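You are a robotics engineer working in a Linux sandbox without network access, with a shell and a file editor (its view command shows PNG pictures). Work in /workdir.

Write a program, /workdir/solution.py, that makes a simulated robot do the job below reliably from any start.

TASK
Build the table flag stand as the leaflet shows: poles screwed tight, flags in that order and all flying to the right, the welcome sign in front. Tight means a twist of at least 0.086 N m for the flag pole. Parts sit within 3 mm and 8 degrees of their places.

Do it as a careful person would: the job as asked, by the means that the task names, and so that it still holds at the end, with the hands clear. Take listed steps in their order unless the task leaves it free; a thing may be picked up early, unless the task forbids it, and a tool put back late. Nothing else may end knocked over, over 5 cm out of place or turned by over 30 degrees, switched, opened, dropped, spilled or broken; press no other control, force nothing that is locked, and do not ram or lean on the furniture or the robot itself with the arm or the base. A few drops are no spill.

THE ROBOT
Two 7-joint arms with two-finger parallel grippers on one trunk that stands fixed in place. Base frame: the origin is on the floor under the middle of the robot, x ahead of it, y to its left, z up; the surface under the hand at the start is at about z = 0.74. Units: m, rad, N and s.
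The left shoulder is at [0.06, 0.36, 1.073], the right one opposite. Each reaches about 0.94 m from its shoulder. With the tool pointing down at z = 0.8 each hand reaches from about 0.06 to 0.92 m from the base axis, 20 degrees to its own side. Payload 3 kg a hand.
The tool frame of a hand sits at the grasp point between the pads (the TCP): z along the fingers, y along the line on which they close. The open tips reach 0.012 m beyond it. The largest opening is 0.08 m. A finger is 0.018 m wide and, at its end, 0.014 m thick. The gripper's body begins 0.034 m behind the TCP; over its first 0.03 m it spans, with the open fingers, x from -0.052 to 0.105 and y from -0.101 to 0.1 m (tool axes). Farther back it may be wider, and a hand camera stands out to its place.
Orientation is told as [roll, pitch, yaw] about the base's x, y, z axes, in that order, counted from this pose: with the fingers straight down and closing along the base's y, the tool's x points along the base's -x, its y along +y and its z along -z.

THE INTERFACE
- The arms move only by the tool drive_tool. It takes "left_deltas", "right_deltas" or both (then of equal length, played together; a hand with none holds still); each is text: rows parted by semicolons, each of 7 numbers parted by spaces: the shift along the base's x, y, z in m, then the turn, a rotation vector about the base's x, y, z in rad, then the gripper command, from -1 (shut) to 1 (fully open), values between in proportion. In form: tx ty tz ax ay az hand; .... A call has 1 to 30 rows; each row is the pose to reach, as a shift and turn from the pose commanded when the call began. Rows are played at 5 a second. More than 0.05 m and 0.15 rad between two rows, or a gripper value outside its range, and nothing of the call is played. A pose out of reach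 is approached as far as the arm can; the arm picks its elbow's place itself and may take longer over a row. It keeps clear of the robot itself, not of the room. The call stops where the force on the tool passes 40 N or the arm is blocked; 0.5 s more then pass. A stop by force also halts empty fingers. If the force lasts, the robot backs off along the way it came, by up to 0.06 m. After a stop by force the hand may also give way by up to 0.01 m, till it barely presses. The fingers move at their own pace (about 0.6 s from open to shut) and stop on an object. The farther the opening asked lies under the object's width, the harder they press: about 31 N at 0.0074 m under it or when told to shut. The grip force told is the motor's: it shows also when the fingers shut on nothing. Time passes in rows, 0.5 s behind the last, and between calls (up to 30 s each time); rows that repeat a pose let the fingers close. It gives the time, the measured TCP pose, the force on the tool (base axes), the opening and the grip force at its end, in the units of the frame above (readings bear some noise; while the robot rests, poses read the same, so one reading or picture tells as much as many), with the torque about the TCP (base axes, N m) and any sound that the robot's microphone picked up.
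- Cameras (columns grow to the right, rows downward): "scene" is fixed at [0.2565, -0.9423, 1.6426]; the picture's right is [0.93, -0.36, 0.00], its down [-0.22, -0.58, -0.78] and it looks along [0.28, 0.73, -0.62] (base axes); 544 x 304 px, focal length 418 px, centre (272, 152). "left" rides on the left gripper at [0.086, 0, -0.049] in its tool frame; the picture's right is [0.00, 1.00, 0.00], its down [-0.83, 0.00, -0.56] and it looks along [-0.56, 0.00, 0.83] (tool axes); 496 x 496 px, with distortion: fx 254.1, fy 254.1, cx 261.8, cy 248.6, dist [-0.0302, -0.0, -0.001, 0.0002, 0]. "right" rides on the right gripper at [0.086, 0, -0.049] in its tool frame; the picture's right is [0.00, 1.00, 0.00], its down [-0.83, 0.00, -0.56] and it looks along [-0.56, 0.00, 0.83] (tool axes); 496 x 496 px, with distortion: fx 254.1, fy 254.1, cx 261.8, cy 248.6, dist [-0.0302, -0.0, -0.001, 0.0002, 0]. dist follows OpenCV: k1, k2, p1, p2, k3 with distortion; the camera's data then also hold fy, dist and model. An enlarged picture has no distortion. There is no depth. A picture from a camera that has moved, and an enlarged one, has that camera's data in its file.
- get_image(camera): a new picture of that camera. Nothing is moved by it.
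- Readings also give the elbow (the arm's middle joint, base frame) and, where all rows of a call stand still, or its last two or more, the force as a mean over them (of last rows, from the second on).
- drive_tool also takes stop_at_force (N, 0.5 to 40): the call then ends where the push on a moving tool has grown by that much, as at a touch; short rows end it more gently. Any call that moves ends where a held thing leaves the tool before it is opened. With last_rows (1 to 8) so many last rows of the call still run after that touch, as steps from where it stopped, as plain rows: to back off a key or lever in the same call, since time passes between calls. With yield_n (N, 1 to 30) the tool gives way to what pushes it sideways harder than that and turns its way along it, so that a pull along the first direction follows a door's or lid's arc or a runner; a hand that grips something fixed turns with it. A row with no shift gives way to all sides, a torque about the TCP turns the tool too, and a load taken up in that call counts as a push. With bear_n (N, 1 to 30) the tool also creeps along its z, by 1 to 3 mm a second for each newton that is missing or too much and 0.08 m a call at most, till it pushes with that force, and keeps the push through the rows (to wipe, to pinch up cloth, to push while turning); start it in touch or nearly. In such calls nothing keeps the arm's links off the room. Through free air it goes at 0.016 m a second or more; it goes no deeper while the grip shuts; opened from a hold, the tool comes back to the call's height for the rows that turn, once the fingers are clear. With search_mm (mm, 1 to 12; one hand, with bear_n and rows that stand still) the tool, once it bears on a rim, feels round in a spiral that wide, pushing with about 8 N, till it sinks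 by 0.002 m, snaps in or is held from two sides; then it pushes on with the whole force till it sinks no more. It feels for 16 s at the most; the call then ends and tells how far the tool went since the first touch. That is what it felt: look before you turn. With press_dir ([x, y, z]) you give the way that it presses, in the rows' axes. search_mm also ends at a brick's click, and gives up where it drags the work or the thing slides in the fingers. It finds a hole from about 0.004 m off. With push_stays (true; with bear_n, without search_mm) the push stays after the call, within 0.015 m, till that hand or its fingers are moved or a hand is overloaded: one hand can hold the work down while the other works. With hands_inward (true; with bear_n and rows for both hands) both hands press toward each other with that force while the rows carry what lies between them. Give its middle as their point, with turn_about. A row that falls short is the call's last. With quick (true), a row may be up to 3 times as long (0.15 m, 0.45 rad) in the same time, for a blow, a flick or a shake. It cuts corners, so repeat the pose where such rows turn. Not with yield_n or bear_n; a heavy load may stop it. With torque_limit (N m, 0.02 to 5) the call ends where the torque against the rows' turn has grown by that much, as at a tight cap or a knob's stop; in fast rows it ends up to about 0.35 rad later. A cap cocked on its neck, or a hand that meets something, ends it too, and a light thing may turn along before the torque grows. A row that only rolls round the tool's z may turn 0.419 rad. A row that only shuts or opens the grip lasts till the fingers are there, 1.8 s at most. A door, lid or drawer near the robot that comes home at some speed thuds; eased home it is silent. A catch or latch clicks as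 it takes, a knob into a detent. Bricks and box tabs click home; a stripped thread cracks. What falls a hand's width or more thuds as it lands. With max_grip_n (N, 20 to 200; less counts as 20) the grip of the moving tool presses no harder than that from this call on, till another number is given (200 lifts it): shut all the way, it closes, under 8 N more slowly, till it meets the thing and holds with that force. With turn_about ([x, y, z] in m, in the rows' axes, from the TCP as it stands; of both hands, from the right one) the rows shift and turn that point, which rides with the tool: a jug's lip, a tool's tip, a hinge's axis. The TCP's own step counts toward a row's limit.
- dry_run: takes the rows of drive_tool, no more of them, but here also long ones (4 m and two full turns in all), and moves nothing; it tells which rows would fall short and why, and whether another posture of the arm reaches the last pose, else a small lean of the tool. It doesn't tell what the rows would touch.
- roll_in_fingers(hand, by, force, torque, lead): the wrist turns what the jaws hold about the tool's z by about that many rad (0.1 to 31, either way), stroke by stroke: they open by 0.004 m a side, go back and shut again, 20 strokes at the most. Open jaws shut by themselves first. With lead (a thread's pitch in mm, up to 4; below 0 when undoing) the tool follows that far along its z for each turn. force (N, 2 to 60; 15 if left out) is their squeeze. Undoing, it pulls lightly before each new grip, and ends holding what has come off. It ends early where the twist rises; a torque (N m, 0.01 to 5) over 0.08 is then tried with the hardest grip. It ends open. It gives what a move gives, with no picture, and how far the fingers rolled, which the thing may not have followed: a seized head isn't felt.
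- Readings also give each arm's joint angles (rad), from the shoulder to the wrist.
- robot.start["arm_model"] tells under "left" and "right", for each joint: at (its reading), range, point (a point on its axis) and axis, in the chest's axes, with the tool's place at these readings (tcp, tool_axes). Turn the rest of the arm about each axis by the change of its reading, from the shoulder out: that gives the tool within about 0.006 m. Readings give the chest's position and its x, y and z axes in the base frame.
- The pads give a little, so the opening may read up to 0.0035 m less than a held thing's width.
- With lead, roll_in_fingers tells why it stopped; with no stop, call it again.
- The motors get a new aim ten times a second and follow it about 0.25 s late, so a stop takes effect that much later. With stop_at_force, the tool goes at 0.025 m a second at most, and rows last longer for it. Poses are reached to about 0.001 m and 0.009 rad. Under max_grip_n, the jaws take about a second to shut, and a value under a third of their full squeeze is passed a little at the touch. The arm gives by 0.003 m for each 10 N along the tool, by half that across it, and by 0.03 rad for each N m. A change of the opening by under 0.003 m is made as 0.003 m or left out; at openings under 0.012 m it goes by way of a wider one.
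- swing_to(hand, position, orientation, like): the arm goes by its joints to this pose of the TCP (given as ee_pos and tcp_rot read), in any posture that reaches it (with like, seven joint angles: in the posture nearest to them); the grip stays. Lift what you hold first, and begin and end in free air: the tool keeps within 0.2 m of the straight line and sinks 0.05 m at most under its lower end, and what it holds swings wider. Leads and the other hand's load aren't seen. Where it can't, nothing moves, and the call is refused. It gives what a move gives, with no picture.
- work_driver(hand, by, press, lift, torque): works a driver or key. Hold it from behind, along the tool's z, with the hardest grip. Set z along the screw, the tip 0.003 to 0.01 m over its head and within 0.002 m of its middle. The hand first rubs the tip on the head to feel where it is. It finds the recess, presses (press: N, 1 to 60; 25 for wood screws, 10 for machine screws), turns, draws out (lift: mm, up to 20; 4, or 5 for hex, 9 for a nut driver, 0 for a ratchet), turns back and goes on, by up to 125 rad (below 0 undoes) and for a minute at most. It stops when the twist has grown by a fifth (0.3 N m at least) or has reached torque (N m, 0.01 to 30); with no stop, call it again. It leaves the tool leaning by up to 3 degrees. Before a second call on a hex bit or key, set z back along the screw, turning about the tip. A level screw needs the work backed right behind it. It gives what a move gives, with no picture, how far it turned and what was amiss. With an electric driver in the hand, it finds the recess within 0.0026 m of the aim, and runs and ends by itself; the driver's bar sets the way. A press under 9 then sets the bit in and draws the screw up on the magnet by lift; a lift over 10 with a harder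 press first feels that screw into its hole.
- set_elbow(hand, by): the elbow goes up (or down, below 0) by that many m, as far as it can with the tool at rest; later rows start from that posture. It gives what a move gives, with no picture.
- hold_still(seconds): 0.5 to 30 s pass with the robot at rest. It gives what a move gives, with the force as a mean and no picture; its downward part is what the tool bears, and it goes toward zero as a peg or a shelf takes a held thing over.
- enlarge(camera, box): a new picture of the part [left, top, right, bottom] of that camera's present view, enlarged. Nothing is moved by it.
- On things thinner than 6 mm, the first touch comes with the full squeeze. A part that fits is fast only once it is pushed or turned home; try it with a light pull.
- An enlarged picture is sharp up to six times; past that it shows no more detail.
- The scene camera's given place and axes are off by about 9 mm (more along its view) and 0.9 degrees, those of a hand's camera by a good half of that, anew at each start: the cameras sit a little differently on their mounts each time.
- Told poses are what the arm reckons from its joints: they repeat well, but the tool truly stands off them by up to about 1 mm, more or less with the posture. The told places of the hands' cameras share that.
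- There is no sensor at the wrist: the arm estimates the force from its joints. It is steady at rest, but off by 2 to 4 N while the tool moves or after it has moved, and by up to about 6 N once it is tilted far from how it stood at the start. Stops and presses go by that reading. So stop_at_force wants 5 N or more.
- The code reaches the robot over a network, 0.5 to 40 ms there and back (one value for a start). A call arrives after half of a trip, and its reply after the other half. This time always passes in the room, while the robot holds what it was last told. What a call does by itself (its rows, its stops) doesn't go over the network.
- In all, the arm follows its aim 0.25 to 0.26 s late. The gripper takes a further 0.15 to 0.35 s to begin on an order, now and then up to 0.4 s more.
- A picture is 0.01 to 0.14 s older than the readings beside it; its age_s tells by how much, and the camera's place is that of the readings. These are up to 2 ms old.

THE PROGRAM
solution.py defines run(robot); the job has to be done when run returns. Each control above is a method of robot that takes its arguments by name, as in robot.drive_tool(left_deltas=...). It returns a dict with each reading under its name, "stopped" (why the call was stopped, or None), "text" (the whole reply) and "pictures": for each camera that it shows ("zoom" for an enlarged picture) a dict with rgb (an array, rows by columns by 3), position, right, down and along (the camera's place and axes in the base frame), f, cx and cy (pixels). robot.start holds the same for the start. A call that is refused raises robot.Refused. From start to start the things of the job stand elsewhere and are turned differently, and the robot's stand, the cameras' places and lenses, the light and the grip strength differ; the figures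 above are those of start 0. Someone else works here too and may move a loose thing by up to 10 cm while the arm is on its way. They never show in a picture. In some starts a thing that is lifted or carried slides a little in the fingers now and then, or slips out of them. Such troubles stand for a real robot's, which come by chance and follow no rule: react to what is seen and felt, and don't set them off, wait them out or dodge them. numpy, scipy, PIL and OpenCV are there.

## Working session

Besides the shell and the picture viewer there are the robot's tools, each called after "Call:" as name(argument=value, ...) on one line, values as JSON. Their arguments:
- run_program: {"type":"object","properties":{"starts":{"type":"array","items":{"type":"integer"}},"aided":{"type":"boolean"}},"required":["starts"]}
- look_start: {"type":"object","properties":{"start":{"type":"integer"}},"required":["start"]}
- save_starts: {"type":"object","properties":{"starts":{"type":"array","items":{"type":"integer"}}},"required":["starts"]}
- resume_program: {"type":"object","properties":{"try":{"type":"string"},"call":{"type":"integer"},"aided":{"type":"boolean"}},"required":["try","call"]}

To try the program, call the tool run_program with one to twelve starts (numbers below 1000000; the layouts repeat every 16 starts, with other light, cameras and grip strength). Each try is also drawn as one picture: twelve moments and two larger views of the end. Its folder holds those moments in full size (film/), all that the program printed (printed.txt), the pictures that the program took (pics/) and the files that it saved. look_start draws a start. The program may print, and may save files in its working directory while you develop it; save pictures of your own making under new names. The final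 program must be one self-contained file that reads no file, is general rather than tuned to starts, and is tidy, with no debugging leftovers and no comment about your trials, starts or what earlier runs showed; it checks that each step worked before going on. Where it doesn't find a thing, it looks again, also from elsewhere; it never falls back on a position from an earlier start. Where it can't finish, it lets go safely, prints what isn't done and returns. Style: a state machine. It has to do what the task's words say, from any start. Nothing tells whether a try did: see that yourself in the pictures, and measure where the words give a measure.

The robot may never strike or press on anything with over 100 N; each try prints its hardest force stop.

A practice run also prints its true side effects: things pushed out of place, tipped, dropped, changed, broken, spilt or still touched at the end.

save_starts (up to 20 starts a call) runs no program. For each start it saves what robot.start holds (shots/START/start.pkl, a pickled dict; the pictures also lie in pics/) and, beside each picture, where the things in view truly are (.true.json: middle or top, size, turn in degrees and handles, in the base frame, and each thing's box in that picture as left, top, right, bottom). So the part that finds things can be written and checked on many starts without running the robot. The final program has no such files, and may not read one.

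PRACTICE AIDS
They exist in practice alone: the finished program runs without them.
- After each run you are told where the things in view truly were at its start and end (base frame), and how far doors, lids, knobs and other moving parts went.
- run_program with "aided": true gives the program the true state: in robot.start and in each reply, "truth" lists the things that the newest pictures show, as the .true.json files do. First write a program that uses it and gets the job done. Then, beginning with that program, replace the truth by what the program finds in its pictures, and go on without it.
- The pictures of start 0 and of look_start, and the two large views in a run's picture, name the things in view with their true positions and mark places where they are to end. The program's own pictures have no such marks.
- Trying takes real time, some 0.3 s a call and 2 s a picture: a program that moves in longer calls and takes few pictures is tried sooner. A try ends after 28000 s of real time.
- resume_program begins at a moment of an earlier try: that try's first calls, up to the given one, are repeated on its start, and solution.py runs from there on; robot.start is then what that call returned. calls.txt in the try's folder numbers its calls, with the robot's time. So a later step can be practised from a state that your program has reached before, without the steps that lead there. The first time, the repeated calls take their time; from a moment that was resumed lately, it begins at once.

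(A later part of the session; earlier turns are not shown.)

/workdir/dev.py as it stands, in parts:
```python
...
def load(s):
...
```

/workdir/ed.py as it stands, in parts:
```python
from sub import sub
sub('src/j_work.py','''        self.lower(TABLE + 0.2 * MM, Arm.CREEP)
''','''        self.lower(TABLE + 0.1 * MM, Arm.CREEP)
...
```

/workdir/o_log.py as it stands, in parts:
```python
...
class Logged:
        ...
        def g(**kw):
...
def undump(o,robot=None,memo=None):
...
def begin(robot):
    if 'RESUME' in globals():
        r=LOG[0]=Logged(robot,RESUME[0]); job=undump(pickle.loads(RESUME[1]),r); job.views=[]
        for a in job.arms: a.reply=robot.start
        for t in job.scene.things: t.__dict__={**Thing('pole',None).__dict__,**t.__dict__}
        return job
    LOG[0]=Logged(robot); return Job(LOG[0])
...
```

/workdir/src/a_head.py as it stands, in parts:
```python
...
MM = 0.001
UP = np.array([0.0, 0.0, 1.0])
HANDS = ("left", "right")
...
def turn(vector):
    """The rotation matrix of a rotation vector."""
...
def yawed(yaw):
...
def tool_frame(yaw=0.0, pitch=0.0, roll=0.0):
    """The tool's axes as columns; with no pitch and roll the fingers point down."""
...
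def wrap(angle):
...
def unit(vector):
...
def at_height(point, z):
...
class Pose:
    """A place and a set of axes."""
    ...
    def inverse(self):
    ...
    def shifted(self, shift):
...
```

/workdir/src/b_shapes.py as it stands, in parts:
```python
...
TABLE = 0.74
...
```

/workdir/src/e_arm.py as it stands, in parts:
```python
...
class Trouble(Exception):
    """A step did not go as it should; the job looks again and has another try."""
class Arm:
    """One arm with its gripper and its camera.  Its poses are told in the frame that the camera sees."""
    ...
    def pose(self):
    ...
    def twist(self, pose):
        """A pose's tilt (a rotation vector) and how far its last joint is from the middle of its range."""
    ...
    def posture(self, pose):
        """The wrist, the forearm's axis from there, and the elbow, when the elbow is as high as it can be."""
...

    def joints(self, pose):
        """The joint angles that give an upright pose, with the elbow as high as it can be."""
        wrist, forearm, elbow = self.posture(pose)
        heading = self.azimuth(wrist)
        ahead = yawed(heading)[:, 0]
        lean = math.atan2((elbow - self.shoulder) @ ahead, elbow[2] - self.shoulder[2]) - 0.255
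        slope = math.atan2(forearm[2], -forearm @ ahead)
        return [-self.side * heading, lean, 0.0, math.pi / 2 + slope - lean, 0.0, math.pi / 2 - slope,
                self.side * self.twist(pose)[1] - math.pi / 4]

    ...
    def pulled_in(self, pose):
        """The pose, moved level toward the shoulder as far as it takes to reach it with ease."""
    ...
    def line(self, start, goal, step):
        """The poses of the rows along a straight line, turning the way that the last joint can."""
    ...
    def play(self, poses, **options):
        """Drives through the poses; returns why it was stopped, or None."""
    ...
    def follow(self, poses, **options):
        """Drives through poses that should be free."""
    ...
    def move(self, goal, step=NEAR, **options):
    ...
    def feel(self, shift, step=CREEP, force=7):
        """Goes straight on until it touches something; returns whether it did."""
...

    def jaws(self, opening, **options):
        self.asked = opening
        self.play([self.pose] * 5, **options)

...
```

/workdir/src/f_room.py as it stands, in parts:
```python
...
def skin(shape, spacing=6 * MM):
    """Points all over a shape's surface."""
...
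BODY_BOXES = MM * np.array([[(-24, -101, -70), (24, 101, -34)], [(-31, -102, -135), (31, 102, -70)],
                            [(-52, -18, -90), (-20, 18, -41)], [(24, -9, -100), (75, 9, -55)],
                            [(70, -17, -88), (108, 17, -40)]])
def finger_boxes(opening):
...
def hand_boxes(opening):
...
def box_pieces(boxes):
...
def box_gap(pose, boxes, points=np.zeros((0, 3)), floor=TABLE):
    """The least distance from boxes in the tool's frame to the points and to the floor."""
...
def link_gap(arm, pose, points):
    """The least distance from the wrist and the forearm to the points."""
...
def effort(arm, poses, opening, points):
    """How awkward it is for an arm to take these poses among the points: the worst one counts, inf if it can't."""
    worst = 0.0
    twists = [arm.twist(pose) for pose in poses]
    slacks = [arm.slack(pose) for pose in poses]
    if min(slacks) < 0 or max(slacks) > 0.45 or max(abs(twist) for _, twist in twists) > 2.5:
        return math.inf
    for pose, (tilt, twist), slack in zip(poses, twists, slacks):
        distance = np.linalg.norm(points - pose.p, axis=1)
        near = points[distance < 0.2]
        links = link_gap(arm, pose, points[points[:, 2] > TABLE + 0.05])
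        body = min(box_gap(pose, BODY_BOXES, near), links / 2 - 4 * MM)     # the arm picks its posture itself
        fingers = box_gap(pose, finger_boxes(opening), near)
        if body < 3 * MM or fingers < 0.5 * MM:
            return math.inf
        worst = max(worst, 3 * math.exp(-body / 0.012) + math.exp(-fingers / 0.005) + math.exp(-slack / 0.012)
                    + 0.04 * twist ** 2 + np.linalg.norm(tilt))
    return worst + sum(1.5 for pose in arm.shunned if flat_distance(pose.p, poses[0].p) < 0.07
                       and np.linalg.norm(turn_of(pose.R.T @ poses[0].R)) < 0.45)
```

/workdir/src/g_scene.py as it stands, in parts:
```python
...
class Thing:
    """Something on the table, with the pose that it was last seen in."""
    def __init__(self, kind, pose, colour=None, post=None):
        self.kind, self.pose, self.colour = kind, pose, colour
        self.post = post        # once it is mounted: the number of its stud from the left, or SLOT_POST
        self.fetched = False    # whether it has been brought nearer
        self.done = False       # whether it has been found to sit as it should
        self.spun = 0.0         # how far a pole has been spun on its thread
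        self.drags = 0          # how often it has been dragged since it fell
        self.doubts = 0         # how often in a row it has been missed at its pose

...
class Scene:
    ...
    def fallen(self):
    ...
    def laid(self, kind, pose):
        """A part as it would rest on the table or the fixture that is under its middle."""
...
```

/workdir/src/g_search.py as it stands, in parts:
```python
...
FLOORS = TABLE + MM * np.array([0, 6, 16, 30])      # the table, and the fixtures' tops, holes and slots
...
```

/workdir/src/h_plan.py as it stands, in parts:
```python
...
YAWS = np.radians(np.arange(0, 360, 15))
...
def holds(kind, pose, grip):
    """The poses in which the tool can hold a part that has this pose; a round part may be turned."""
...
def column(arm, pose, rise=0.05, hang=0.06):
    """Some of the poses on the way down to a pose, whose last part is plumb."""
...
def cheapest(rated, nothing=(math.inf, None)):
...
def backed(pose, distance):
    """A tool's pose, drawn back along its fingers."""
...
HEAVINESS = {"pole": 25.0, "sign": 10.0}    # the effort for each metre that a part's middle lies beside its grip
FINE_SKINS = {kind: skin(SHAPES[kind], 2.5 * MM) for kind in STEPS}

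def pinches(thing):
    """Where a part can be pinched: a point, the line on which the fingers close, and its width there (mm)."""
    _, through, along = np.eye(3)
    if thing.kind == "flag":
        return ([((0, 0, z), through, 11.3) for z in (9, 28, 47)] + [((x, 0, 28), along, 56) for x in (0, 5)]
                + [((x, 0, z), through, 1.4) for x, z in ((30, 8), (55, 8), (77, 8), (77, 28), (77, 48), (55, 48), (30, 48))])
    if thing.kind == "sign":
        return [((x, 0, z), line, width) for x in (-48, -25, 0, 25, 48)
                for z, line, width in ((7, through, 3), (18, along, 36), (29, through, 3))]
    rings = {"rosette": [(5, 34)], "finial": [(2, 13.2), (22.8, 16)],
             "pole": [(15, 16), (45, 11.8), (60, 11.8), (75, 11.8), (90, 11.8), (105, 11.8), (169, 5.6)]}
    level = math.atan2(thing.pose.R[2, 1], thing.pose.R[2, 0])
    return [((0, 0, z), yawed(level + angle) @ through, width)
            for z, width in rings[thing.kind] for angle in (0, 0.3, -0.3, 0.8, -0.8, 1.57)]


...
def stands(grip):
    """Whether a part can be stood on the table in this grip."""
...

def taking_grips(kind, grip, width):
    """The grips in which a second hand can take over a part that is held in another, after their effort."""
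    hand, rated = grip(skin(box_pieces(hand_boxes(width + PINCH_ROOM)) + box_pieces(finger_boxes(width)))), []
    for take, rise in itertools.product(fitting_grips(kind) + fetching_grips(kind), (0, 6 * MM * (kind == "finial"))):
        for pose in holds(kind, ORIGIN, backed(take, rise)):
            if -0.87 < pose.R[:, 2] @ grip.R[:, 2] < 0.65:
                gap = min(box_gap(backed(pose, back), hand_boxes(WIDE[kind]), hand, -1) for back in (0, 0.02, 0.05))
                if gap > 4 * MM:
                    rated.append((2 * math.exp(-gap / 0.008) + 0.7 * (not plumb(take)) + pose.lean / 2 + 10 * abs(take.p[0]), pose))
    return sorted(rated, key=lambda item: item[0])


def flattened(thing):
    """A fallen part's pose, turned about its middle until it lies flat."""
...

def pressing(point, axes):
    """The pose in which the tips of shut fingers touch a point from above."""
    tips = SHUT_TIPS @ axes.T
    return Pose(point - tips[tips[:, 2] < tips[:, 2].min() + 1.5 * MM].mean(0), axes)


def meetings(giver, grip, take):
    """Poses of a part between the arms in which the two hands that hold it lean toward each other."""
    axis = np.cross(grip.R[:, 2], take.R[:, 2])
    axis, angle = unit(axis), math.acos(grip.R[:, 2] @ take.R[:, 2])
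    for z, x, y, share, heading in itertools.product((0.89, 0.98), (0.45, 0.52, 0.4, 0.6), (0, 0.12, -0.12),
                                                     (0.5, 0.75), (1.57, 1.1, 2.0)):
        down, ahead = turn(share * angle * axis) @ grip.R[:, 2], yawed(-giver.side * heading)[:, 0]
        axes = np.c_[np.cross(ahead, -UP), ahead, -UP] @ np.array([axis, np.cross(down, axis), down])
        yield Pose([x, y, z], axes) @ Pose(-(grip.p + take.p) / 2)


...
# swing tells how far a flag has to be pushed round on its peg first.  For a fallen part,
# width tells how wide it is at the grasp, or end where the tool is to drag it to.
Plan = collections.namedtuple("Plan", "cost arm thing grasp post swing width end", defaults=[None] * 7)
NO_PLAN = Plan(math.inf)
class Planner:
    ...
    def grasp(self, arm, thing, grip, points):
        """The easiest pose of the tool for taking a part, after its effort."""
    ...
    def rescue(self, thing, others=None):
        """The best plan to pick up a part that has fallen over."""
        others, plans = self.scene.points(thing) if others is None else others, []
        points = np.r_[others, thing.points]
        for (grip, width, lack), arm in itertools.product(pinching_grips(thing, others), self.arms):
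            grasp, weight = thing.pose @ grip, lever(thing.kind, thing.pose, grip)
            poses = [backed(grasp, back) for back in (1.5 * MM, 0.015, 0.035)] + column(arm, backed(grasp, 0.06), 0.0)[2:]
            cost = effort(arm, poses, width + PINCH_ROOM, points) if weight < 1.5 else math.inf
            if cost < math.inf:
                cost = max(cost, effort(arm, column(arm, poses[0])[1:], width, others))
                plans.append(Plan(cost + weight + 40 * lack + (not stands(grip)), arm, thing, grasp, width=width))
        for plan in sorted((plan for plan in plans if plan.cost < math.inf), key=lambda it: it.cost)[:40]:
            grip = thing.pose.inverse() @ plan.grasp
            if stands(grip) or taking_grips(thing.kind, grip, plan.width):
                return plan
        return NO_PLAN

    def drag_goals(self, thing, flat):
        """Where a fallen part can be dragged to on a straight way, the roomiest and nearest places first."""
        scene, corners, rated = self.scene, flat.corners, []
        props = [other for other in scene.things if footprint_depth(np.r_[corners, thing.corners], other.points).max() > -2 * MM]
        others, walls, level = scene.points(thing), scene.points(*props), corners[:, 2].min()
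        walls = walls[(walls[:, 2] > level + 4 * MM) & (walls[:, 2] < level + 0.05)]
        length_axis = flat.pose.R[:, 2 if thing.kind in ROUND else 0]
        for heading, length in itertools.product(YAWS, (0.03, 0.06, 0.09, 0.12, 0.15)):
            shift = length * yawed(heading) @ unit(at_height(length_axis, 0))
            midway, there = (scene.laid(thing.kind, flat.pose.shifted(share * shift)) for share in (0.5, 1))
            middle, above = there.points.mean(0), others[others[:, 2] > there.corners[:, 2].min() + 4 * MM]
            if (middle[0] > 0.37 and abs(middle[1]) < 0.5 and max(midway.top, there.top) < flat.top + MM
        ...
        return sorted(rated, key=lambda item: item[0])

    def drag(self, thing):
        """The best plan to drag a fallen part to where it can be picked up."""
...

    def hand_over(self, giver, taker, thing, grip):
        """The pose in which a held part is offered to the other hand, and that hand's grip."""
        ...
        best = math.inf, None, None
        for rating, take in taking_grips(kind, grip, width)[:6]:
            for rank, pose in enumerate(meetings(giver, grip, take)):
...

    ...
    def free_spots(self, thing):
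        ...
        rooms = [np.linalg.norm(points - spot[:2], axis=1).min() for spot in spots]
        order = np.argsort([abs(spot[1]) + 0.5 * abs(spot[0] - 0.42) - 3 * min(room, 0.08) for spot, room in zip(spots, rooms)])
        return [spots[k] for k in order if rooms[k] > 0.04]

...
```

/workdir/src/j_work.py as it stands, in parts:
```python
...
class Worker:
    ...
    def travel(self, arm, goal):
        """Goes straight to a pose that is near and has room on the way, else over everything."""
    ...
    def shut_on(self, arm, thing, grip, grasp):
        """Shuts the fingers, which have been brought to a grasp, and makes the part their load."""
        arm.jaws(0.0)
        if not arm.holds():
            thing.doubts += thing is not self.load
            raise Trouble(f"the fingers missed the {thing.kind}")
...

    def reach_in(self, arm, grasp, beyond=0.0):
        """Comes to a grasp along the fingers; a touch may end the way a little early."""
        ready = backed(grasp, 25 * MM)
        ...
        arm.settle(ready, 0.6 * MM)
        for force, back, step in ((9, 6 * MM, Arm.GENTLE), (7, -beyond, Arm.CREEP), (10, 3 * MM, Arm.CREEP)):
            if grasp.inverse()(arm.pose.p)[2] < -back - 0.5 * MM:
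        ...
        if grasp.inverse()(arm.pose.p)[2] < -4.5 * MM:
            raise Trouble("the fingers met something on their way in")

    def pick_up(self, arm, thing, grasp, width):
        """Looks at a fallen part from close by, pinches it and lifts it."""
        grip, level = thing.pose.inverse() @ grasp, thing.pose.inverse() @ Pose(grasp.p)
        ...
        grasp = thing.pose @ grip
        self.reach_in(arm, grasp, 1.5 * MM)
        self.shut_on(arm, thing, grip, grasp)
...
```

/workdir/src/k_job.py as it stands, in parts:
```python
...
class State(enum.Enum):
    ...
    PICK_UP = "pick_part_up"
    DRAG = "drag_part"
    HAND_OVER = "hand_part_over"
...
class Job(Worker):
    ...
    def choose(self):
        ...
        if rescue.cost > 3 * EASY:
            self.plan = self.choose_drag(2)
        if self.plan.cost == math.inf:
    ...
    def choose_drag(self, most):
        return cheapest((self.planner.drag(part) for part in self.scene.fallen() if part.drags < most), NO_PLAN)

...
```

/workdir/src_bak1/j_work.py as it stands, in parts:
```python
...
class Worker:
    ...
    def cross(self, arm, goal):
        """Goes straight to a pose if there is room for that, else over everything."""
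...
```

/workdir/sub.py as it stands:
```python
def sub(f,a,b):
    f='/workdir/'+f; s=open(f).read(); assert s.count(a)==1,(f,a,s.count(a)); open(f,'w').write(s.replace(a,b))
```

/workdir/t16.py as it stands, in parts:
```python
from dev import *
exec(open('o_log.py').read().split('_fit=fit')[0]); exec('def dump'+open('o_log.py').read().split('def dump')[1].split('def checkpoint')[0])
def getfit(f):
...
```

```bash
cd /workdir && grep -A1 '^!! 164' runs/040_start6/printed.txt | cut -c230-; sed -n '152,165p' runs/040_start6/calls.txt | cut -c1-200; for s in 1 5; do echo "######## $s"; sed -n '/^DROP/,$p' runs/040_start$s/printed.txt | grep -v '^ *$' | cut -c1-220 | grep -v "SUM"; done
```

```text
[2.861, -0.73, -1.937, 2.512, 0.396, -0.539, -3.639], [0.522, 0.206, -0.244, 2.412, 1.068, 1.049, 0.613]]
152 241.7 s drive_tool
153 249.3 s drive_tool
154 254.1 s swing_to
155 258.1 s drive_tool
156 259.6 s drive_tool
157 263.4 s swing_to
158 266.2 s drive_tool
159 268.3 s drive_tool
160 268.4 s enlarge
161 269.9 s drive_tool
162 269.9 s enlarge
163 271.2 s drive_tool
164 272.3 s drive_tool
165 273.9 s drive_tool
######## 1
DROP sign
== 90 RECOVER t147 w176
== 92 SURVEY t152 w180
== 120 SEARCH t184 w238
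  fit_132_0 q0.96 d[-1.49  2.86  0.15] r[ 96.  -5. -22.]
  fit_132_1 q0.96 d[-0.01  0.01 -0.  ] r[1. 0. 0.]
  locate 132 sign [ 0.65 -0.15  0.74] (array([ 0.66, -0.16,  0.76]), 57)
   B sign  None [0.639, -0.159, 0.749] 90 lean 57 
== 132 CHOOSE t202 w275
== 132 DRAG t202 w291 sign None right 2.4 [-20.63   8.92  21.24] tilt 0  [-0.04 -0.15  0.  ]
  #137 drive r n20 {'stop_at_force': 8} p[635.5, -136.9, 765.0] F[-1.1, -0.2, 2.2] T[-0.15, 0.11, 0.16] op0.0 g16 stopped in row 16 (right hand): the force on the tool change 
  #138 drive r n22 {'bear_n': 5, 'press_dir': [-0.0, -0.0, -1.0]} p[617.8, -205.8, 755.1] F[-0.5, -0.4, 3.3] T[0.1, 0.25, 0.11] op0.0 g16  
  #139 drive r n20 {'bear_n': 5, 'press_dir': [-0.0, -0.0, -1.0]} p[598.3, -278.5, 752.2] F[-0.3, -1.2, 3.1] T[0.05, 0.33, 0.07] op0.0 g16 stopped in row 20 (right hand): the force on the tool passed {'stops so far': '1,
== 140 SURVEY t244 w340
== 168 SEARCH t276 w398
  fit_180_2 q0.43 d[ 5.07 -7.83  3.97] r[-217.  -61. -157.]
  fit_180_3 q0.96 d[6.79 3.27 0.13] r[-201.   -9.  215.]
  locate 180 sign [ 0.62 -0.3   0.74] (array([ 0.66, -0.17,  0.76]), 58)
   B sign  None [0.639, -0.171, 0.749] -91 lean 58 
== 180 CHOOSE t293 w425
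   cpu 16
== 180 DRAG t293 w441 sign None right 2.0 [-22.25  -8.07  21.77] tilt 0  [-0.08 -0.05  0.  ]
  #185 drive r n20 {'stop_at_force': 8} p[635.2, -197.4, 764.5] F[0.0, -0.2, 3.1] T[0.02, 0.04, 0.13] op0.0 g0 stopped in row 16 (right hand): the force on the tool change {'stops so far': '1, the hardest at 40 N'}
  #186 drive r n22 {'bear_n': 5, 'press_dir': [-0.0, -0.0, -1.0]} p[575.7, -233.0, 752.5] F[2.6, 0.8, 3.6] T[0.01, 0.31, 0.23] op0.0 g0  {'stops so far': '1, the hardest at 40 N'}
  #187 drive r n5 {'bear_n': 5, 'press_dir': [-0.0, -0.0, -1.0]} p[558.6, -243.0, 752.4] F[4.2, 0.3, 4.6] T[-0.01, 0.35, 0.15] op0.0 g0  {'stops so far': '1, the hardest at 40 N'}
== 188 SURVEY t333 w476
== 216 SEARCH t365 w517
  fit_228_4 q0.97 d[-1.36  1.88  1.14] r[ 90.  -7. -39.]
  fit_228_5 q0.97 d[-0.01  0.01 -0.  ] r[ 1. -0. -0.]
  locate 228 sign [ 0.58 -0.22  0.74] (array([ 0.66, -0.17,  0.76]), 58)
   B sign  None [0.638, -0.176, 0.749] 90 lean 58 
== 228 CHOOSE t382 w540
######## 5
DROP flag
== 91 RECOVER t152 w176
== 93 SURVEY t157 w181
== 119 SEARCH t185 w236
  fit_131_4 q0.56 d[-1.67  0.24 -0.02] r[-1. 41.  2.]
  fit_131_5 q0.98 d[ 2.37 -0.31 -2.94] r[ 11. -35.   9.]
  fit_131_6 q0.56 d[-0.14  0.09  0.26] r[-2.  6. -4.]
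  fit_131_7 q0.96 d[ 0.02  0.04 -0.01] r[ 1. -1. -0.]
  locate 131 flag [ 0.71 -0.02  0.74] (array([0.71, 0.05, 0.76]), 21)
   B flag green None [0.717, 0.007, 0.787] -90 lean 21 
== 131 CHOOSE t202 w269
== 131 DRAG t202 w272 green None left 16.6 [60.64  5.1  19.78] tilt 35  [-0.02 -0.02  0.  ]
  #138 drive l n22 {'stop_at_force': 8} p[719.9, -12.4, 823.9] F[0.6, -0.8, 2.8] T[0.08, 0.3, -0.07] op0.0 g23 stopped in row 11 (left hand): the force on the tool changed 
  #139 drive l n12 {'bear_n': 5, 'press_dir': [-0.0, -0.0, -1.0]} p[698.2, -33.6, 830.1] F[1.0, 0.5, 7.5] T[0.06, 0.39, -0.05] op0.0 g23  
== 141 SURVEY t229 w312
== 167 SEARCH t259 w361
  fit_181_8 q0.48 d[ 0.12 -0.88 -2.17] r[-13.  46. -15.]
  fit_181_9 q0.99 d[ 1.45  3.06 -7.98] r[ 12. -84. -34.]
  fit_181_10 q0.56 d[-0.95  0.31  0.53] r[  1.  29. -12.]
  fit_181_11 q0.99 d[ 0.01  0.01 -0.03] r[ 0. -0. -0.]
  locate 181 flag [0.7  0.03 0.74] (array([0.7 , 0.04, 0.76]), 0)
  fit_185_12 q1.00 d[-2.01  0.51  0.05] r[-2.  8. -0.]
  #187 drive l n9 {'stop_at_force': 9} p[632.9, 477.3, 915.3] F[1.1, -0.8, 3.2] T[0.22, 0.06, 0.07] op25.9 g0  
  fit_192_13 q0.81 d[-4.6  -2.8  -2.98] r[-16.  27.   0.]
  fit_192_14 q0.82 d[-2.9  -1.87 -3.02] r[-11.  17.   0.]
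  fit_192_15 q0.85 d[-1.53 -1.09 -2.32] r[-6.  9.  0.]
DROP pole
== 194 RECOVER t302 w432
== 196 SURVEY t307 w436
== 222 SEARCH t335 w489
  fit_236_16 q0.95 d[ 0.51  1.75 -2.02] r[12. -7.  0.]
  fit_236_17 q0.54 d[ 0.18 -1.75  4.6 ] r[ -7. -33.   0.]
  fit_236_18 q0.95 d[ 0.   -0.03 -0.07] r[-0. -0.  0.]
  fit_236_19 q0.52 d[ 4.3   1.45 -0.57] r[ 12. -27.   0.]
  locate 236 pole [0.68 0.47 0.74] (array([0.68, 0.46, 0.78]), 88)
   B pole  None [0.698, 0.534, 0.777] -109 lean 88 
== 236 CHOOSE t357 w519
```

View /workdir/runs/040_start6/film.png

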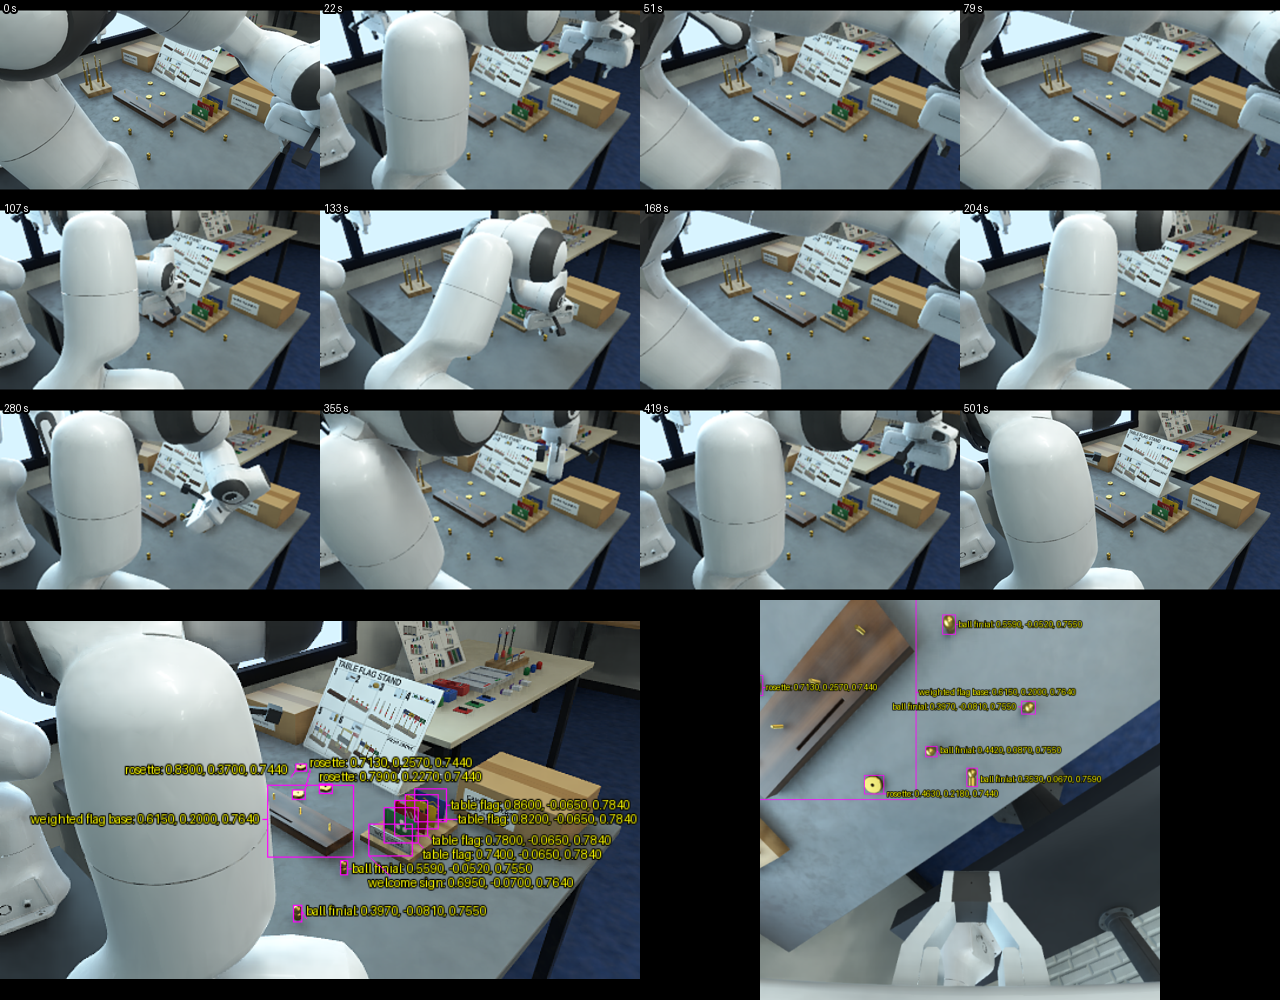

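```bash
cd /workdir && for s in 4 7; do echo "######## $s"; sed -n '/^DROP/,$p' runs/040_start$s/printed.txt | grep -v '^ *$' | cut -c1-200 | grep -v "SUM\|text:\|RECOVER\|CHOOSE\|SURVEY\|SEARCH" | grep -v 'fit_.*q0.[2-6]' | sed -n '4,60p'; done
cat > t39.py <<'EOF'
from t16 import *
class R: start={}; Refused=KeyError
def job(f):
    j=undump(pickle.load(open(f,'rb')),R); return j
if __name__=='__main__':
    j=job('runs/040_start4/job_203.pkl'); g=j.grip; print(g.p*1000,g.R,j.holder.opening,j.plan.width)
    print(len(taking_grips('finial',g,j.holder.opening)),len(taking_grips('finial',j.plan.thing.pose.inverse()@j.plan.grasp,j.plan.width)))
    st=pickle.load(open(glob.glob('shots/*/start.pkl')[0],'rb')); M=st['arm_model']
    def fk(h,q):
        m=M[h]; T=Pose(m['tcp'],np.array(m['tool_axes']).T)
        js=[v for k,v in m.items() if k=='joints'][0] if 'joints' in m else None
        for J,a in list(zip(js,q))[::-1]:
            T=Pose(J['point'],turn(np.array(J['axis'])*(a-J['at'])))@Pose(-np.array(J['point']))@T
        return T.shifted(np.array(st['chest position']))
    print(M['left'].keys())
    for h,q in (('left',[0.799,-0.04,-0.147,2.456,1.232,0.592,-1.941]),('right',[0.522,0.206,-0.244,2.412,1.068,1.049,0.613]),('left',[2.861,-0.73,-1.937,2.512,0.396,-0.539,-3.639]),('left',[0.733,-0.059,0.005,2.169,0.003,1.03,-0.305])):
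        a=Arm(R,h); P=fk(h,q); w,f,e=a.posture(P)
        own=f@P.R; tw=wrap(math.atan2(own[1],own[0])+a.side*math.pi/4)
        print(h,P.p,math.degrees(P.lean),'q6',math.acos(-own[2]),q[5],'q7 old',a.side*a.twist(P)[1]-math.pi/4,'new',a.side*tw-math.pi/4,q[6])
EOF
python t39.py
```

```text
######## 4
  locate 135 pole [0.66 0.47 0.74] (array([0.66, 0.47, 0.77]), 0)
  fit_141_6 q0.96 d[-1.06  1.4   0.04] r[-0. -0. -0.]
  #143 drive r n8 {'stop_at_force': 9} p[451.1, -266.0, 762.8] F[2.3, -1.3, -1.9] T[0.07, 0.22, 0.03] op32.2 g0  
  fit_147_7 q1.00 d[-0.24 -0.27  0.28] r[-9.  8. -0.]
DROP finial
  fit_191_8 q0.91 d[ 0.98 -1.67  0.34] r[-121.  -62.    0.]
  fit_191_10 q0.91 d[ 0.09 -0.13 -0.  ] r[-7. -4.  0.]
  locate 191 finial [ 0.46 -0.29  0.74] (array([ 0.46, -0.27,  0.75]), 84)
   B finial  None [0.462, -0.286, 0.748] -54 lean 84 
== 191 PICK_UP t285 w423 finial None left 2.2 [-1.17  5.85  2.63] tilt 0 w13 
  fit_197_12 q0.94 d[ 0.12 -0.06 -0.42] r[2. 8. 1.]
  #200 drive l n5 {'stop_at_force': 9} p[460.2, -270.6, 757.8] F[1.3, -1.0, -0.6] T[0.08, 0.15, 0.04] op22.9 g0  
  #201 drive l n7 {'stop_at_force': 7} p[459.4, -272.0, 752.6] F[0.2, 0.0, 1.9] T[0.0, 0.05, 0.07] op22.9 g0  
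== 203 HAND_OVER t312 w459
!! 203 HAND_OVER: the finial can't be handed over ['hand_over', 'hand_over']
== 205 HAND_OVER t319 w472
!! 205 HAND_OVER: the finial can't be handed over ['hand_over', 'hand_over']
== 207 HAND_OVER t325 w482
!! 207 HAND_OVER: the finial can't be handed over ['hand_over', 'hand_over']
== 209 HAND_OVER t330 w496
!! 209 HAND_OVER: the finial can't be handed over ['hand_over', 'hand_over']
######## 7
  locate 135 pole [0.72 0.53 0.74] (array([0.73, 0.52, 0.79]), 76)
   B pole  None [0.703, 0.591, 0.769] 174 lean 76 
== 135 PICK_UP t208 w292 pole None left 2.6 [ 0.  0. 60.] tilt 20 w12 
  fit_139_6 q0.97 d[-0.3   0.38 -0.88] r[ 1. -1. -0.]
  #142 drive l n5 {'stop_at_force': 9} p[708.1, 580.5, 776.4] F[-1.1, -2.0, -1.7] T[0.29, 0.26, -0.13] op22.1 g0  
  #143 drive l n8 {'stop_at_force': 7} p[706.6, 578.8, 768.9] F[-0.7, -1.6, -0.4] T[0.25, 0.41, -0.17] op22.1 g0  
== 145 HAND_OVER t235 w327
  fit_155_7 q0.93 d[ 1.52 -0.11 -0.78] r[ 4. -2.  0.]
  #159 drive r n5 {'stop_at_force': 9} p[431.5, 82.7, 932.8] F[-0.3, -0.6, 0.7] T[-0.07, -0.34, 0.22] op26.0 g0  
  #160 drive r n7 {'stop_at_force': 7} p[434.3, 86.4, 927.7] F[-0.7, 0.5, 1.8] T[-0.1, -0.19, 0.24] op26.0 g0  
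  #163 drive l n9 {'stop_at_force': 12} p[478.0, 181.6, 878.5] F[-3.5, -2.2, -1.7] T[0.08, -0.08, 0.19] op20.7 g0  
== 164 PUT_DOWN t280 w403
  fit_170_8 q0.99 d[0.31 0.07 0.1 ] r[ 0. -1. -0.]
  #172 drive r n8 {'stop_at_force': 8} p[409.7, -0.2, 913.6] F[-1.3, 0.5, 0.7] T[-0.03, -0.28, 0.33] op5.5 g34  
  #173 drive r n6 {'stop_at_force': 8} p[409.8, -0.2, 908.6] F[-0.2, -0.2, -0.5] T[-0.11, -0.09, 0.27] op5.5 g33  
  fit_176_9 q1.00 d[-0.53  1.96  0.05] r[ 6.  2. -0.]
  fit_182_10 q0.95 d[0.93 0.41 0.03] r[-0. -0. -0.]
  #184 drive l n7 {'stop_at_force': 9} p[543.3, 5.8, 761.9] F[-1.6, -1.4, -2.0] T[0.37, 0.26, -0.13] op31.7 g0  
  fit_187_11 q1.00 d[-0.22  0.66  0.21] r[16.  8.  0.]
DROP finial
  fit_231_12 q0.97 d[0.34 0.65 0.4 ] r[ 32. -34.   0.]
  fit_231_14 q0.97 d[-0.01  0.02  0.  ] r[ 1.  0. -0.]
  locate 231 finial [0.53 0.01 0.74] (array([ 0.52, -0.01,  0.75]), 85)
   B finial  None [0.529, 0.003, 0.748] 81 lean 85 
   cpu 72
== 231 DRAG t390 w638 finial None left 2.9 [-8.72 20.   17.04] tilt 20  [ 0.01 -0.06  0.  ]
  #236 drive l n11 {'stop_at_force': 8} p[527.0, 2.5, 770.4] F[-0.1, -1.4, -0.8] T[0.06, 0.23, -0.16] op0.0 g25 stopped in row 10 (left hand): the force on the tool changed 
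  #237 drive l n19 {'bear_n': 5, 'press_dir': [-0.0, -0.0, -1.0]} p[540.0, -55.5, 754.8] F[-1.3, 4.8, 4.8] T[0.45, 0.5, -0.14] op0.0 g26  
  fit_276_16 q0.93 d[-0.04  1.25  0.51] r[ 51. -13.   0.]
  fit_276_18 q0.93 d[ 0.01  0.03 -0.  ] r[ 1. -0. -0.]
  locate 276 finial [ 0.52 -0.02  0.74] (array([ 0.51, -0.03,  0.75]), 84)
   B finial  None [0.516, -0.014, 0.748] -94 lean 84 
   cpu 61
== 276 DRAG t486 w781 finial None left 2.4 [  9.76 -20.9    9.23] tilt 35  [-0.06 -0.1   0.  ]
  #283 drive l n10 {'stop_at_force': 8} p[513.7, -24.1, 769.0] F[-1.4, 0.3, 2.0] T[-0.06, 0.03, -0.17] op0.0 g25 stopped in row 10 (left hand): the force on the tool changed 
  #284 drive l n22 {'bear_n': 5, 'press_dir': [-0.0, -0.0, -1.0]} p[476.5, -85.1, 768.4] F[-0.4, 1.4, 4.8] T[-0.05, 0.28, -0.39] op0.0 g25  
  #285 drive l n12 {'bear_n': 5, 'press_dir': [-0.0, -0.0, -1.0]} p[451.6, -126.4, 768.5] F[-0.1, 1.9, 4.7] T[-0.13, 0.12, -0.35] op0.0 g25  
  fit_324_20 q0.96 d[0.03 0.88 0.03] r[17. -4.  0.]
  fit_324_22 q0.96 d[ 0. -0. -0.] r[ 0. -0.  0.]
  locate 324 finial [ 0.46 -0.11  0.74] (array([ 0.45, -0.13,  0.75]), 85)
   B finial  None [0.453, -0.114, 0.748] 84 lean 85 
== 324 PICK_UP t587 w871 finial None right 2.4 [-3.19  5.05  2.55] tilt 0 w13 
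  fit_327_24 q0.94 d[ 0.06 -0.36  1.05] r[ 5.  2. -0.]
  #329 drive r n5 {'stop_at_force': 9} p[449.9, -126.8, 758.7] F[-1.2, -1.9, 1.3] T[0.21, -0.3, 0.23] op22.5 g0  
  #330 drive r n8 {'stop_at_force': 7} p[450.4, -126.6, 753.0] F[-1.9, -0.8, 1.5] T[0.14, -0.41, 0.1] op22.5 g0 stopped in row 8 (right hand): the force on the tool changed 
== 332 HAND_OVER t608 w884
  fit_342_25 q0.99 d[-1.25  0.69 -1.33] r[-5. -4. -1.]
  #345 drive l n5 {'stop_at_force': 9} p[514.9, 131.8, 901.5] F[-2.4, -1.4, 0.2] T[0.07, 0.34, 0.38] op32.0 g0  
  #346 drive l n7 {'stop_at_force': 7} p[516.6, 128.5, 896.1] F[-2.7, -1.4, 0.6] T[0.13, 0.4, 0.27] op32.0 g0  
  #349 drive r n9 {'stop_at_force': 12} p[535.6, 85.5, 912.1] F[-0.8, -0.9, 1.9] T[-0.06, -0.2, -0.03] op22.3 g0  
== 350 PUT_DOWN t650 w943
  fit_356_26 q1.00 d[-0.26 -0.53  0.94] r[-12.   4.   0.]
  #358 drive l n8 {'stop_at_force': 8} p[469.9, 60.6, 772.2] F[0.1, -0.3, 0.3] T[-0.12, 0.48, 0.1] op15.0 g33  
  #359 drive l n5 {'stop_at_force': 8} p[470.0, 60.7, 767.6] F[-0.7, 0.5, 2.5] T[-0.1, 0.46, 0.11] op15.0 g33  
  fit_362_27 q0.96 d[-0.28  0.32 -0.  ] r[ 0.  0. -0.]
[-1.13  5.66  3.66] [[-0.02  0.98  0.19]
 [ 0.1   0.2  -0.98]
 [-0.99 -0.   -0.1 ]] 0.0122 0.0132
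0 8
dict_keys(['at', 'range', 'point', 'axis', 'slides', 'tcp', 'tool_axes'])Traceback (most recent call last):
  File "/workdir/t39.py", line 17, in <module>
    a=Arm(R,h); P=fk(h,q); w,f,e=a.posture(P)
                  ~~^^^^^
  File "/workdir/t39.py", line 12, in fk
    for J,a in list(zip(js,q))[::-1]:
                    ~~~^^^^^^
TypeError: 'NoneType' object is not iterable
```

```bash
cd /workdir && python - <<'EOF'
s=open('t39.py').read()
s=s.replace("js=[v for k,v in m.items() if k=='joints'][0] if 'joints' in m else None","js=[dict(point=p,axis=a,at=t) for p,a,t in zip(m['point'],m['axis'],m['at'])]")
s=s.replace("    print(M['left'].keys())\n","").replace("tw=wrap(math.atan2(own[1],own[0])","tw=wrap(math.atan2(own[1],own[0])")
open('t39.py','w').write(s)
EOF
python t39.py | tail -4
```

```text
left [0.45 0.01 0.98] 42.18701645523028 q6 0.6064068425127979 0.592 q7 old -0.8387888654231666 new -1.8525695474008268 -1.941
right [ 0.45 -0.13  0.88] 47.31710460895204 q6 1.0168260390743886 1.049 q7 old 1.6721510484426743 new 0.6631433593552387 0.613
left [ 0.43 -0.08  0.92] 49.87281068642605 q6 0.27985643565105445 -0.539 q7 old -2.86731273622127 new 1.4441568487967729 -3.639
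left [0.45 0.01 1.06] 0.15544501915043052 q6 1.028230224687455 1.03 q7 old -0.3020432551666419 new -0.3039284637762969 -0.305
```

```bash
cd /workdir && rm -rf src_bak4 && cp -r src src_bak4 && cat > e1.py <<'EOF'
from sub import sub
import re
# wrist model
sub('src/e_arm.py','''    def joints(self, pose):''','''    def wrung(self, pose):
        """How far the last joint is from the middle of its range; a lean to the side adds to the twist."""
        twist, forearm = self.twist(pose)[1], self.posture(pose)[1] @ pose.R
        return twist + np.clip(wrap(math.atan2(forearm[1], forearm[0]) + self.side * math.pi / 4 - twist), -1.5, 1.5)

    def joints(self, pose):''')
sub('src/f_room.py','''        distance = np.linalg.norm(points - pose.p, axis=1)
        near = points[distance < 0.2]
        links = link_gap(arm, pose, points[points[:, 2] > TABLE + 0.05])
        body = min(box_gap(pose, BODY_BOXES, near), links / 2 - 4 * MM)     # the arm picks its posture itself
        fingers = box_gap(pose, finger_boxes(opening), near)
        if body < 3 * MM or fingers < 0.5 * MM:
            return math.inf
''','''        near = points[np.linalg.norm(points - pose.p, axis=1) < 0.2]
        fingers = box_gap(pose, finger_boxes(opening), near)
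        if fingers < 0.5 * MM:
            return math.inf
        links = link_gap(arm, pose, points[points[:, 2] > TABLE + 0.05])
        body = min(box_gap(pose, BODY_BOXES, near), links / 2 - 4 * MM)     # the arm picks its posture itself
        twist = max(abs(twist), abs(arm.wrung(pose)))
        if body < 3 * MM or twist > 2.6:
            return math.inf
''')
sub('src/e_arm.py','''        self.play([self.pose] * 5, **options)''','''        return self.play([self.pose] * 5)''')
sub('src/e_arm.py','def jaws(self, opening, **options):','def jaws(self, opening):')
p='src/h_plan.py'
sub(p,'''((30, 8), (55, 8), (77, 8), (77, 28), (77, 48), (55, 48), (30, 48))])''','''((30, 8), (55, 8), (30, 48), (55, 48), *itertools.product((77, 86), (8, 28, 48)))])''')
sub(p,'"finial": [(2, 13.2)','"finial": [(1.5, 13.2)')
sub(p,'''def taking_grips(kind, grip, width):
    """The grips in which a second hand can take over a part that is held in another, after their effort."""''','''def taking_grips(kind, grip, width, room):
    """The grips in which a second hand can take over a part with so much room to spare, after their effort."""''')
sub(p,'if gap > 4 * MM:','if gap > room:')
sub(p,'taking_grips(thing.kind, grip, plan.width)','taking_grips(thing.kind, grip, plan.width, 4 * MM)')
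sub(p,'taking_grips(kind, grip, width)[:6]','taking_grips(kind, grip, width, MM)[:6]')
s=open(p).read()
a=s.index('def pressing('); b=s.index('def meetings(')
s=s[:a]+'''def approach(arm, pose):
    """Some of the poses on the way to a pose, whose last part is along the fingers."""
    return [backed(pose, back) for back in (1.5 * MM, 0.015, 0.035)] + column(arm, backed(pose, 0.06), 0.0)[2:]


def push_starts(thing, ahead):
    """Poses in which shut fingers stand just behind a fallen part that they are to push, the plainest first."""
    middle, aside = thing.points.mean(0), np.cross(UP, ahead)
    leans = [np.zeros(3)] + [lean * yawed(heading) @ ahead for lean in (0.4, 0.75) for heading in YAWS[::3]]
    for lean, offset, height in itertools.product(leans, MM * np.array([0, 8, -8]), FLOORS[[0, 2, 3]].tolist() + [TABLE + 0.045]):
        lane = thing.points[(np.abs((thing.points - middle) @ aside - offset) < 8 * MM) & (thing.points[:, 2] > height + 2 * MM)]
        for yaw in YAWS[::6] if len(lane) else ():
            axes = turn(lean) @ tool_frame(math.atan2(ahead[1], ahead[0]) + yaw)
            fingers = SHUT_FINGERS @ axes.T
            level = height - fingers[:, 2].min()
            reach = (fingers[fingers[:, 2] + level < lane[:, 2].max() + 3 * MM] @ ahead).max()
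            back = ((lane - middle) @ ahead).min() - reach - 5 * MM
            yield Pose(at_height(middle + offset * aside + back * ahead, level), axes)


'''+s[b:]
a=s.index('    def drag_goals('); b=s.index('    def hand_over(')
old=s[a:b]
goals=old[:old.index('    def drag(self')].replace('drag_goals','push_goals').replace('dragged to','pushed to')
s=s[:a]+goals+'''    def push(self, thing):
        """The best plan to push a fallen part to where it can be picked up."""
        others, flat = self.scene.points(thing), self.scene.laid(thing.kind, flattened(thing))
        points, plans = np.r_[others, thing.points], []
        for rating, there in self.push_goals(thing, flat)[:24]:
            way, ways = at_height(there.pose.p - flat.pose.p, 0), []
            for start in push_starts(thing, unit(way)):
                if box_gap(backed(start, 1.5 * MM), hand_boxes(0.0), points[np.linalg.norm(points - start.p, axis=1) < 0.17]) > MM:
                    end = start.shifted(way + 5 * MM * unit(way))
                    course = [backed(start.shifted(share * way), 1.5 * MM) for share in np.linspace(0.15, 0.85, 6)]
                    ways += [(cost + effort(arm, approach(arm, start), 0.0, points), arm, thing, start, end) for arm in self.arms
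                             if (cost := effort(arm, course + approach(arm, end), 0.0, others)) < math.inf]
                if sum(it[0] < math.inf for it in ways) > 8:
                    break
            if (best := cheapest(ways))[0] < math.inf:
                cost = best[0] / 2 + rating / 2 + min(self.rescue(there, others).cost, 10.0)
                plans.append(Plan(cost, *best[1:4], end=best[4]))
            if len(plans) > 3:
                break
        return cheapest(plans, NO_PLAN)

'''+s[b:]
open(p,'w').write(s)
sub(p,'''            poses = [backed(grasp, back) for back in (1.5 * MM, 0.015, 0.035)] + column(arm, backed(grasp, 0.06), 0.0)[2:]
''','''            poses = approach(arm, grasp)
''')
sub(p,'where the tool is to drag it to','where the tool is to push it to')
sub(p,'''FINE_SKINS = {''','''SHUT_FINGERS = skin(box_pieces(finger_boxes(0.0)), 3 * MM)
FINE_SKINS = {''')
sub(p,'''abs(spot[1]) + 0.5 * abs(spot[0] - 0.42) - 3 * min(room, 0.08) for spot, room in zip(spots, rooms)])''','''abs(spot[1]) + max(0.5 * (spot[0] - 0.42), 2.5 * (0.42 - spot[0])) - 3 * min(room, 0.08)
                            for spot, room in zip(spots, rooms)])''')
p='src/j_work.py'
s=open(p).read()
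a=s.index('    def drag('); b=s.index('    def hand_over(')
s=s[:a]+'''    def push(self, arm, thing, start, end):
        """Pushes a fallen part along with shut fingers, as far as it goes with ease."""
        arm.asked = 0.0
        self.travel(arm, arm.pulled_in(backed(start, 0.06)))
        thing.doubts, thing.pushes = 1, thing.pushes + 1
        self.reach_in(arm, start, floor=True)
        arm.feel(end.p - start.p, Arm.GENTLE, 9)
        thing.pose = thing.pose.shifted(at_height(arm.pose.p - start.p, 0))
        clear = arm.pose.shifted(-3 * MM * unit(end.p - start.p))
        arm.follow([clear] + arm.line(clear, backed(clear, 0.06), 8 * MM))

'''+s[b:]
open(p,'w').write(s)
sub(p,'''    def reach_in(self, arm, grasp, beyond=0.0):
        """Comes to a grasp along the fingers; a touch may end the way a little early."""''','''    def reach_in(self, arm, grasp, floor=False):
        """Comes to a grasp along the fingers.  If the tips may meet a floor there, they feel for it and stay just off it."""''')
sub(p,'(7, -beyond, Arm.CREEP)','(7, -1.5 * MM * floor, Arm.CREEP)')
sub(p,'''            raise Trouble("the fingers met something on their way in")
''','''            raise Trouble("the fingers met something on their way in")
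        if floor:
            arm.move(backed(arm.pose, 1.2 * MM))
''')
sub(p,'self.reach_in(arm, grasp, 1.5 * MM)','self.reach_in(arm, grasp, floor=True)')
sub(p,'''        arm.jaws(0.0)
        if not arm.holds():
            thing.doubts +=''','''        if arm.jaws(0.0):       # the tips have caught on the floor
            arm.move(backed(arm.pose, MM))
            arm.jaws(0.0)
        if not arm.holds():
            thing.doubts +=''')
sub(p,'part.drags','part.pushes')
sub('src/g_scene.py','self.drags = 0          # how often it has been dragged since it fell','self.pushes = 0         # how often it has been pushed since it fell')
p='src/k_job.py'
s=open(p).read()
s=s.replace('DRAG','PUSH').replace('drag_part','push_part').replace('choose_drag','choose_push').replace('.drags','.pushes').replace('.drag(','.push(')
open(p,'w').write(s)
s=open('o_r.py').read().replace('DRAG','PUSH'); open('o_r.py','w').write(s)
EOF
python e1.py; grep -n "drag" src/*.py; python build.py
cat > t40.py <<'EOF'
from t16 import *
class R: start={}; Refused=KeyError
def job(f):
    j=undump(pickle.load(open(f,'rb')),R)
    for t in j.scene.things: t.__dict__={**Thing('pole',None).__dict__,**t.__dict__}
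    return j
def show(sc,arms,kinds=None,always=False):
    P=Planner(sc,arms)
    for t in sc.fallen():
        if kinds and t.kind not in kinds: continue
        t0=time.time(); p=P.rescue(t); t1=time.time()
        print(t.kind,t.colour or '',t.points.mean(0),'lean %.0f'%math.degrees(t.pose.lean),'cost %.1f %.1fs'%(p.cost,t1-t0),end=' ')
        if p.arm: g=t.pose.inverse()@p.grasp; print(p.arm.name,g.p*1000,g.R[:,2],'w%.0f'%(p.width*1000),'tilt %.0f'%math.degrees(p.grasp.lean),stands(g),end=' ')
        if p.cost>6 or always:
            d=P.push(t); print('| push %.1f %.1fs'%(d.cost,time.time()-t1),*((d.arm.name,d.grasp.p*1000,(d.end.p-d.grasp.p)*1000,'tilt %.0f'%math.degrees(d.grasp.lean)) if d.arm else ()),end='')
        print()
if __name__=='__main__':
    for f in ('040_start1/job_132','040_start5/job_131','040_start5/job_236','040_start7/job_231'):
        j=job('runs/%s.pkl'%f); print(f,end=' '); show(j.scene,j.arms)
    arms=[Arm(R,h) for h in HANDS]
    for s,sc in undump(pickle.load(open('v/fallen.pkl','rb'))):
        if s in(0,5,14): print(s); show(sc,arms,('flag','sign'))
EOF
python t40.py
```

```text
2590 lines
040_start1/job_132 sign  [ 0.64 -0.16  0.75] lean 57 cost inf 0.1s | push 2.1 4.9s right [ 669.6  -116.12  770.56] [-66.48 -67.86   0.  ] tilt 23
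040_start5/job_131 flag green [0.72 0.01 0.79] lean 21 cost 2.2 0.3s right [86. -0. 48.] [-0.4   0.   -0.92] w1 tilt 32 True 
040_start5/job_236 pole  [0.7  0.53 0.78] lean 88 cost inf 0.5s | push 5.8 19.0s left [723.77 660.76 787.39] [-18.82 -93.12   0.  ] tilt 23
040_start7/job_231 finial  [0.53 0.   0.75] lean 85 cost inf 4.9s | push 3.6 15.7s right [546.99  33.07 757.11] [-19.16 -62.11   0.  ] tilt 23
0
flag yellow [ 0.84 -0.13  0.76] lean 89 cost inf 0.0s | push inf 5.3s
sign  [ 0.69 -0.1   0.75] lean 57 cost inf 0.1s | push 3.3 4.7s right [726.71 -26.15 770.56] [-38.24 -86.96   0.  ] tilt 23
5
flag yellow [0.76 0.01 0.79] lean 43 cost inf 0.2s | push inf 2.1s
14
flag red [ 0.67 -0.14  0.79] lean 46 cost inf 0.2s | push 2.7 6.4s right [678.43 -56.44 797.  ] [  -8.25 -154.78    0.  ] tilt 0
```

```bash
cd /workdir && cat > build.py <<'EOF'
import glob,sys
# build.py [overlay files...] [runs/X/job_N.pkl ...]
s=''.join(open(f).read() for f in sorted(glob.glob('/workdir/src/*.py')))
R=[(int(f[:-4].split('_')[-1]),open(f,'rb').read()) for f in sys.argv[1:] if f.endswith('.pkl')]
for f in sys.argv[1:]:
    if not f.endswith('.pkl'): s+='\n\n'+open(f).read()
if R: s+='\nRESUME=%r\n'%R
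open('/workdir/solution.py','w').write(s)
compile(s,'solution.py','exec'); print(len(s.splitlines()),'lines')
EOF
python - <<'EOF'
from sub import sub
sub('o_log.py',"""        r=LOG[0]=Logged(robot,RESUME[0]); job=undump(pickle.loads(RESUME[1]),r); job.views=[]
""","""        def far(x):
            rp=max((a['reply'] for a in pickle.loads(x[1])['arms']),key=lambda q:q['clock'])
            return sum(np.abs(np.subtract(rp[h+'_ee_pos'],robot.start[h+'_ee_pos'])).sum() for h in HANDS)+1e-4*abs(rp['clock']-robot.start['clock'])
        n,b=min(RESUME,key=far); print('resume',n)
        r=LOG[0]=Logged(robot,n); job=undump(pickle.loads(b),r); job.views=[]
""")
sub('o_y.py',"        n=0\n","        n=0\n        if 'RESUME' in globals(): job.todo=[]\n")
EOF
python - <<'EOF'
import pickle
for f in ('040_start1/job_132','040_start5/job_131','040_start7/job_231','040_start4/job_203'):
    d=pickle.load(open('/workdir/runs/%s.pkl'%f,'rb')); print(d['state'],d['setbacks'])
EOF
python build.py o_log.py o_r.py o_y.py runs/040_start1/job_132.pkl runs/040_start5/job_131.pkl runs/040_start7/job_231.pkl runs/040_start4/job_203.pkl
```

```text
{'@': 'State', 'v': 'CHOOSE'} 0
{'@': 'State', 'v': 'CHOOSE'} 0
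{'@': 'State', 'v': 'CHOOSE'} 0
{'@': 'State', 'v': 'CHOOSE'} 0
2746 lines
```

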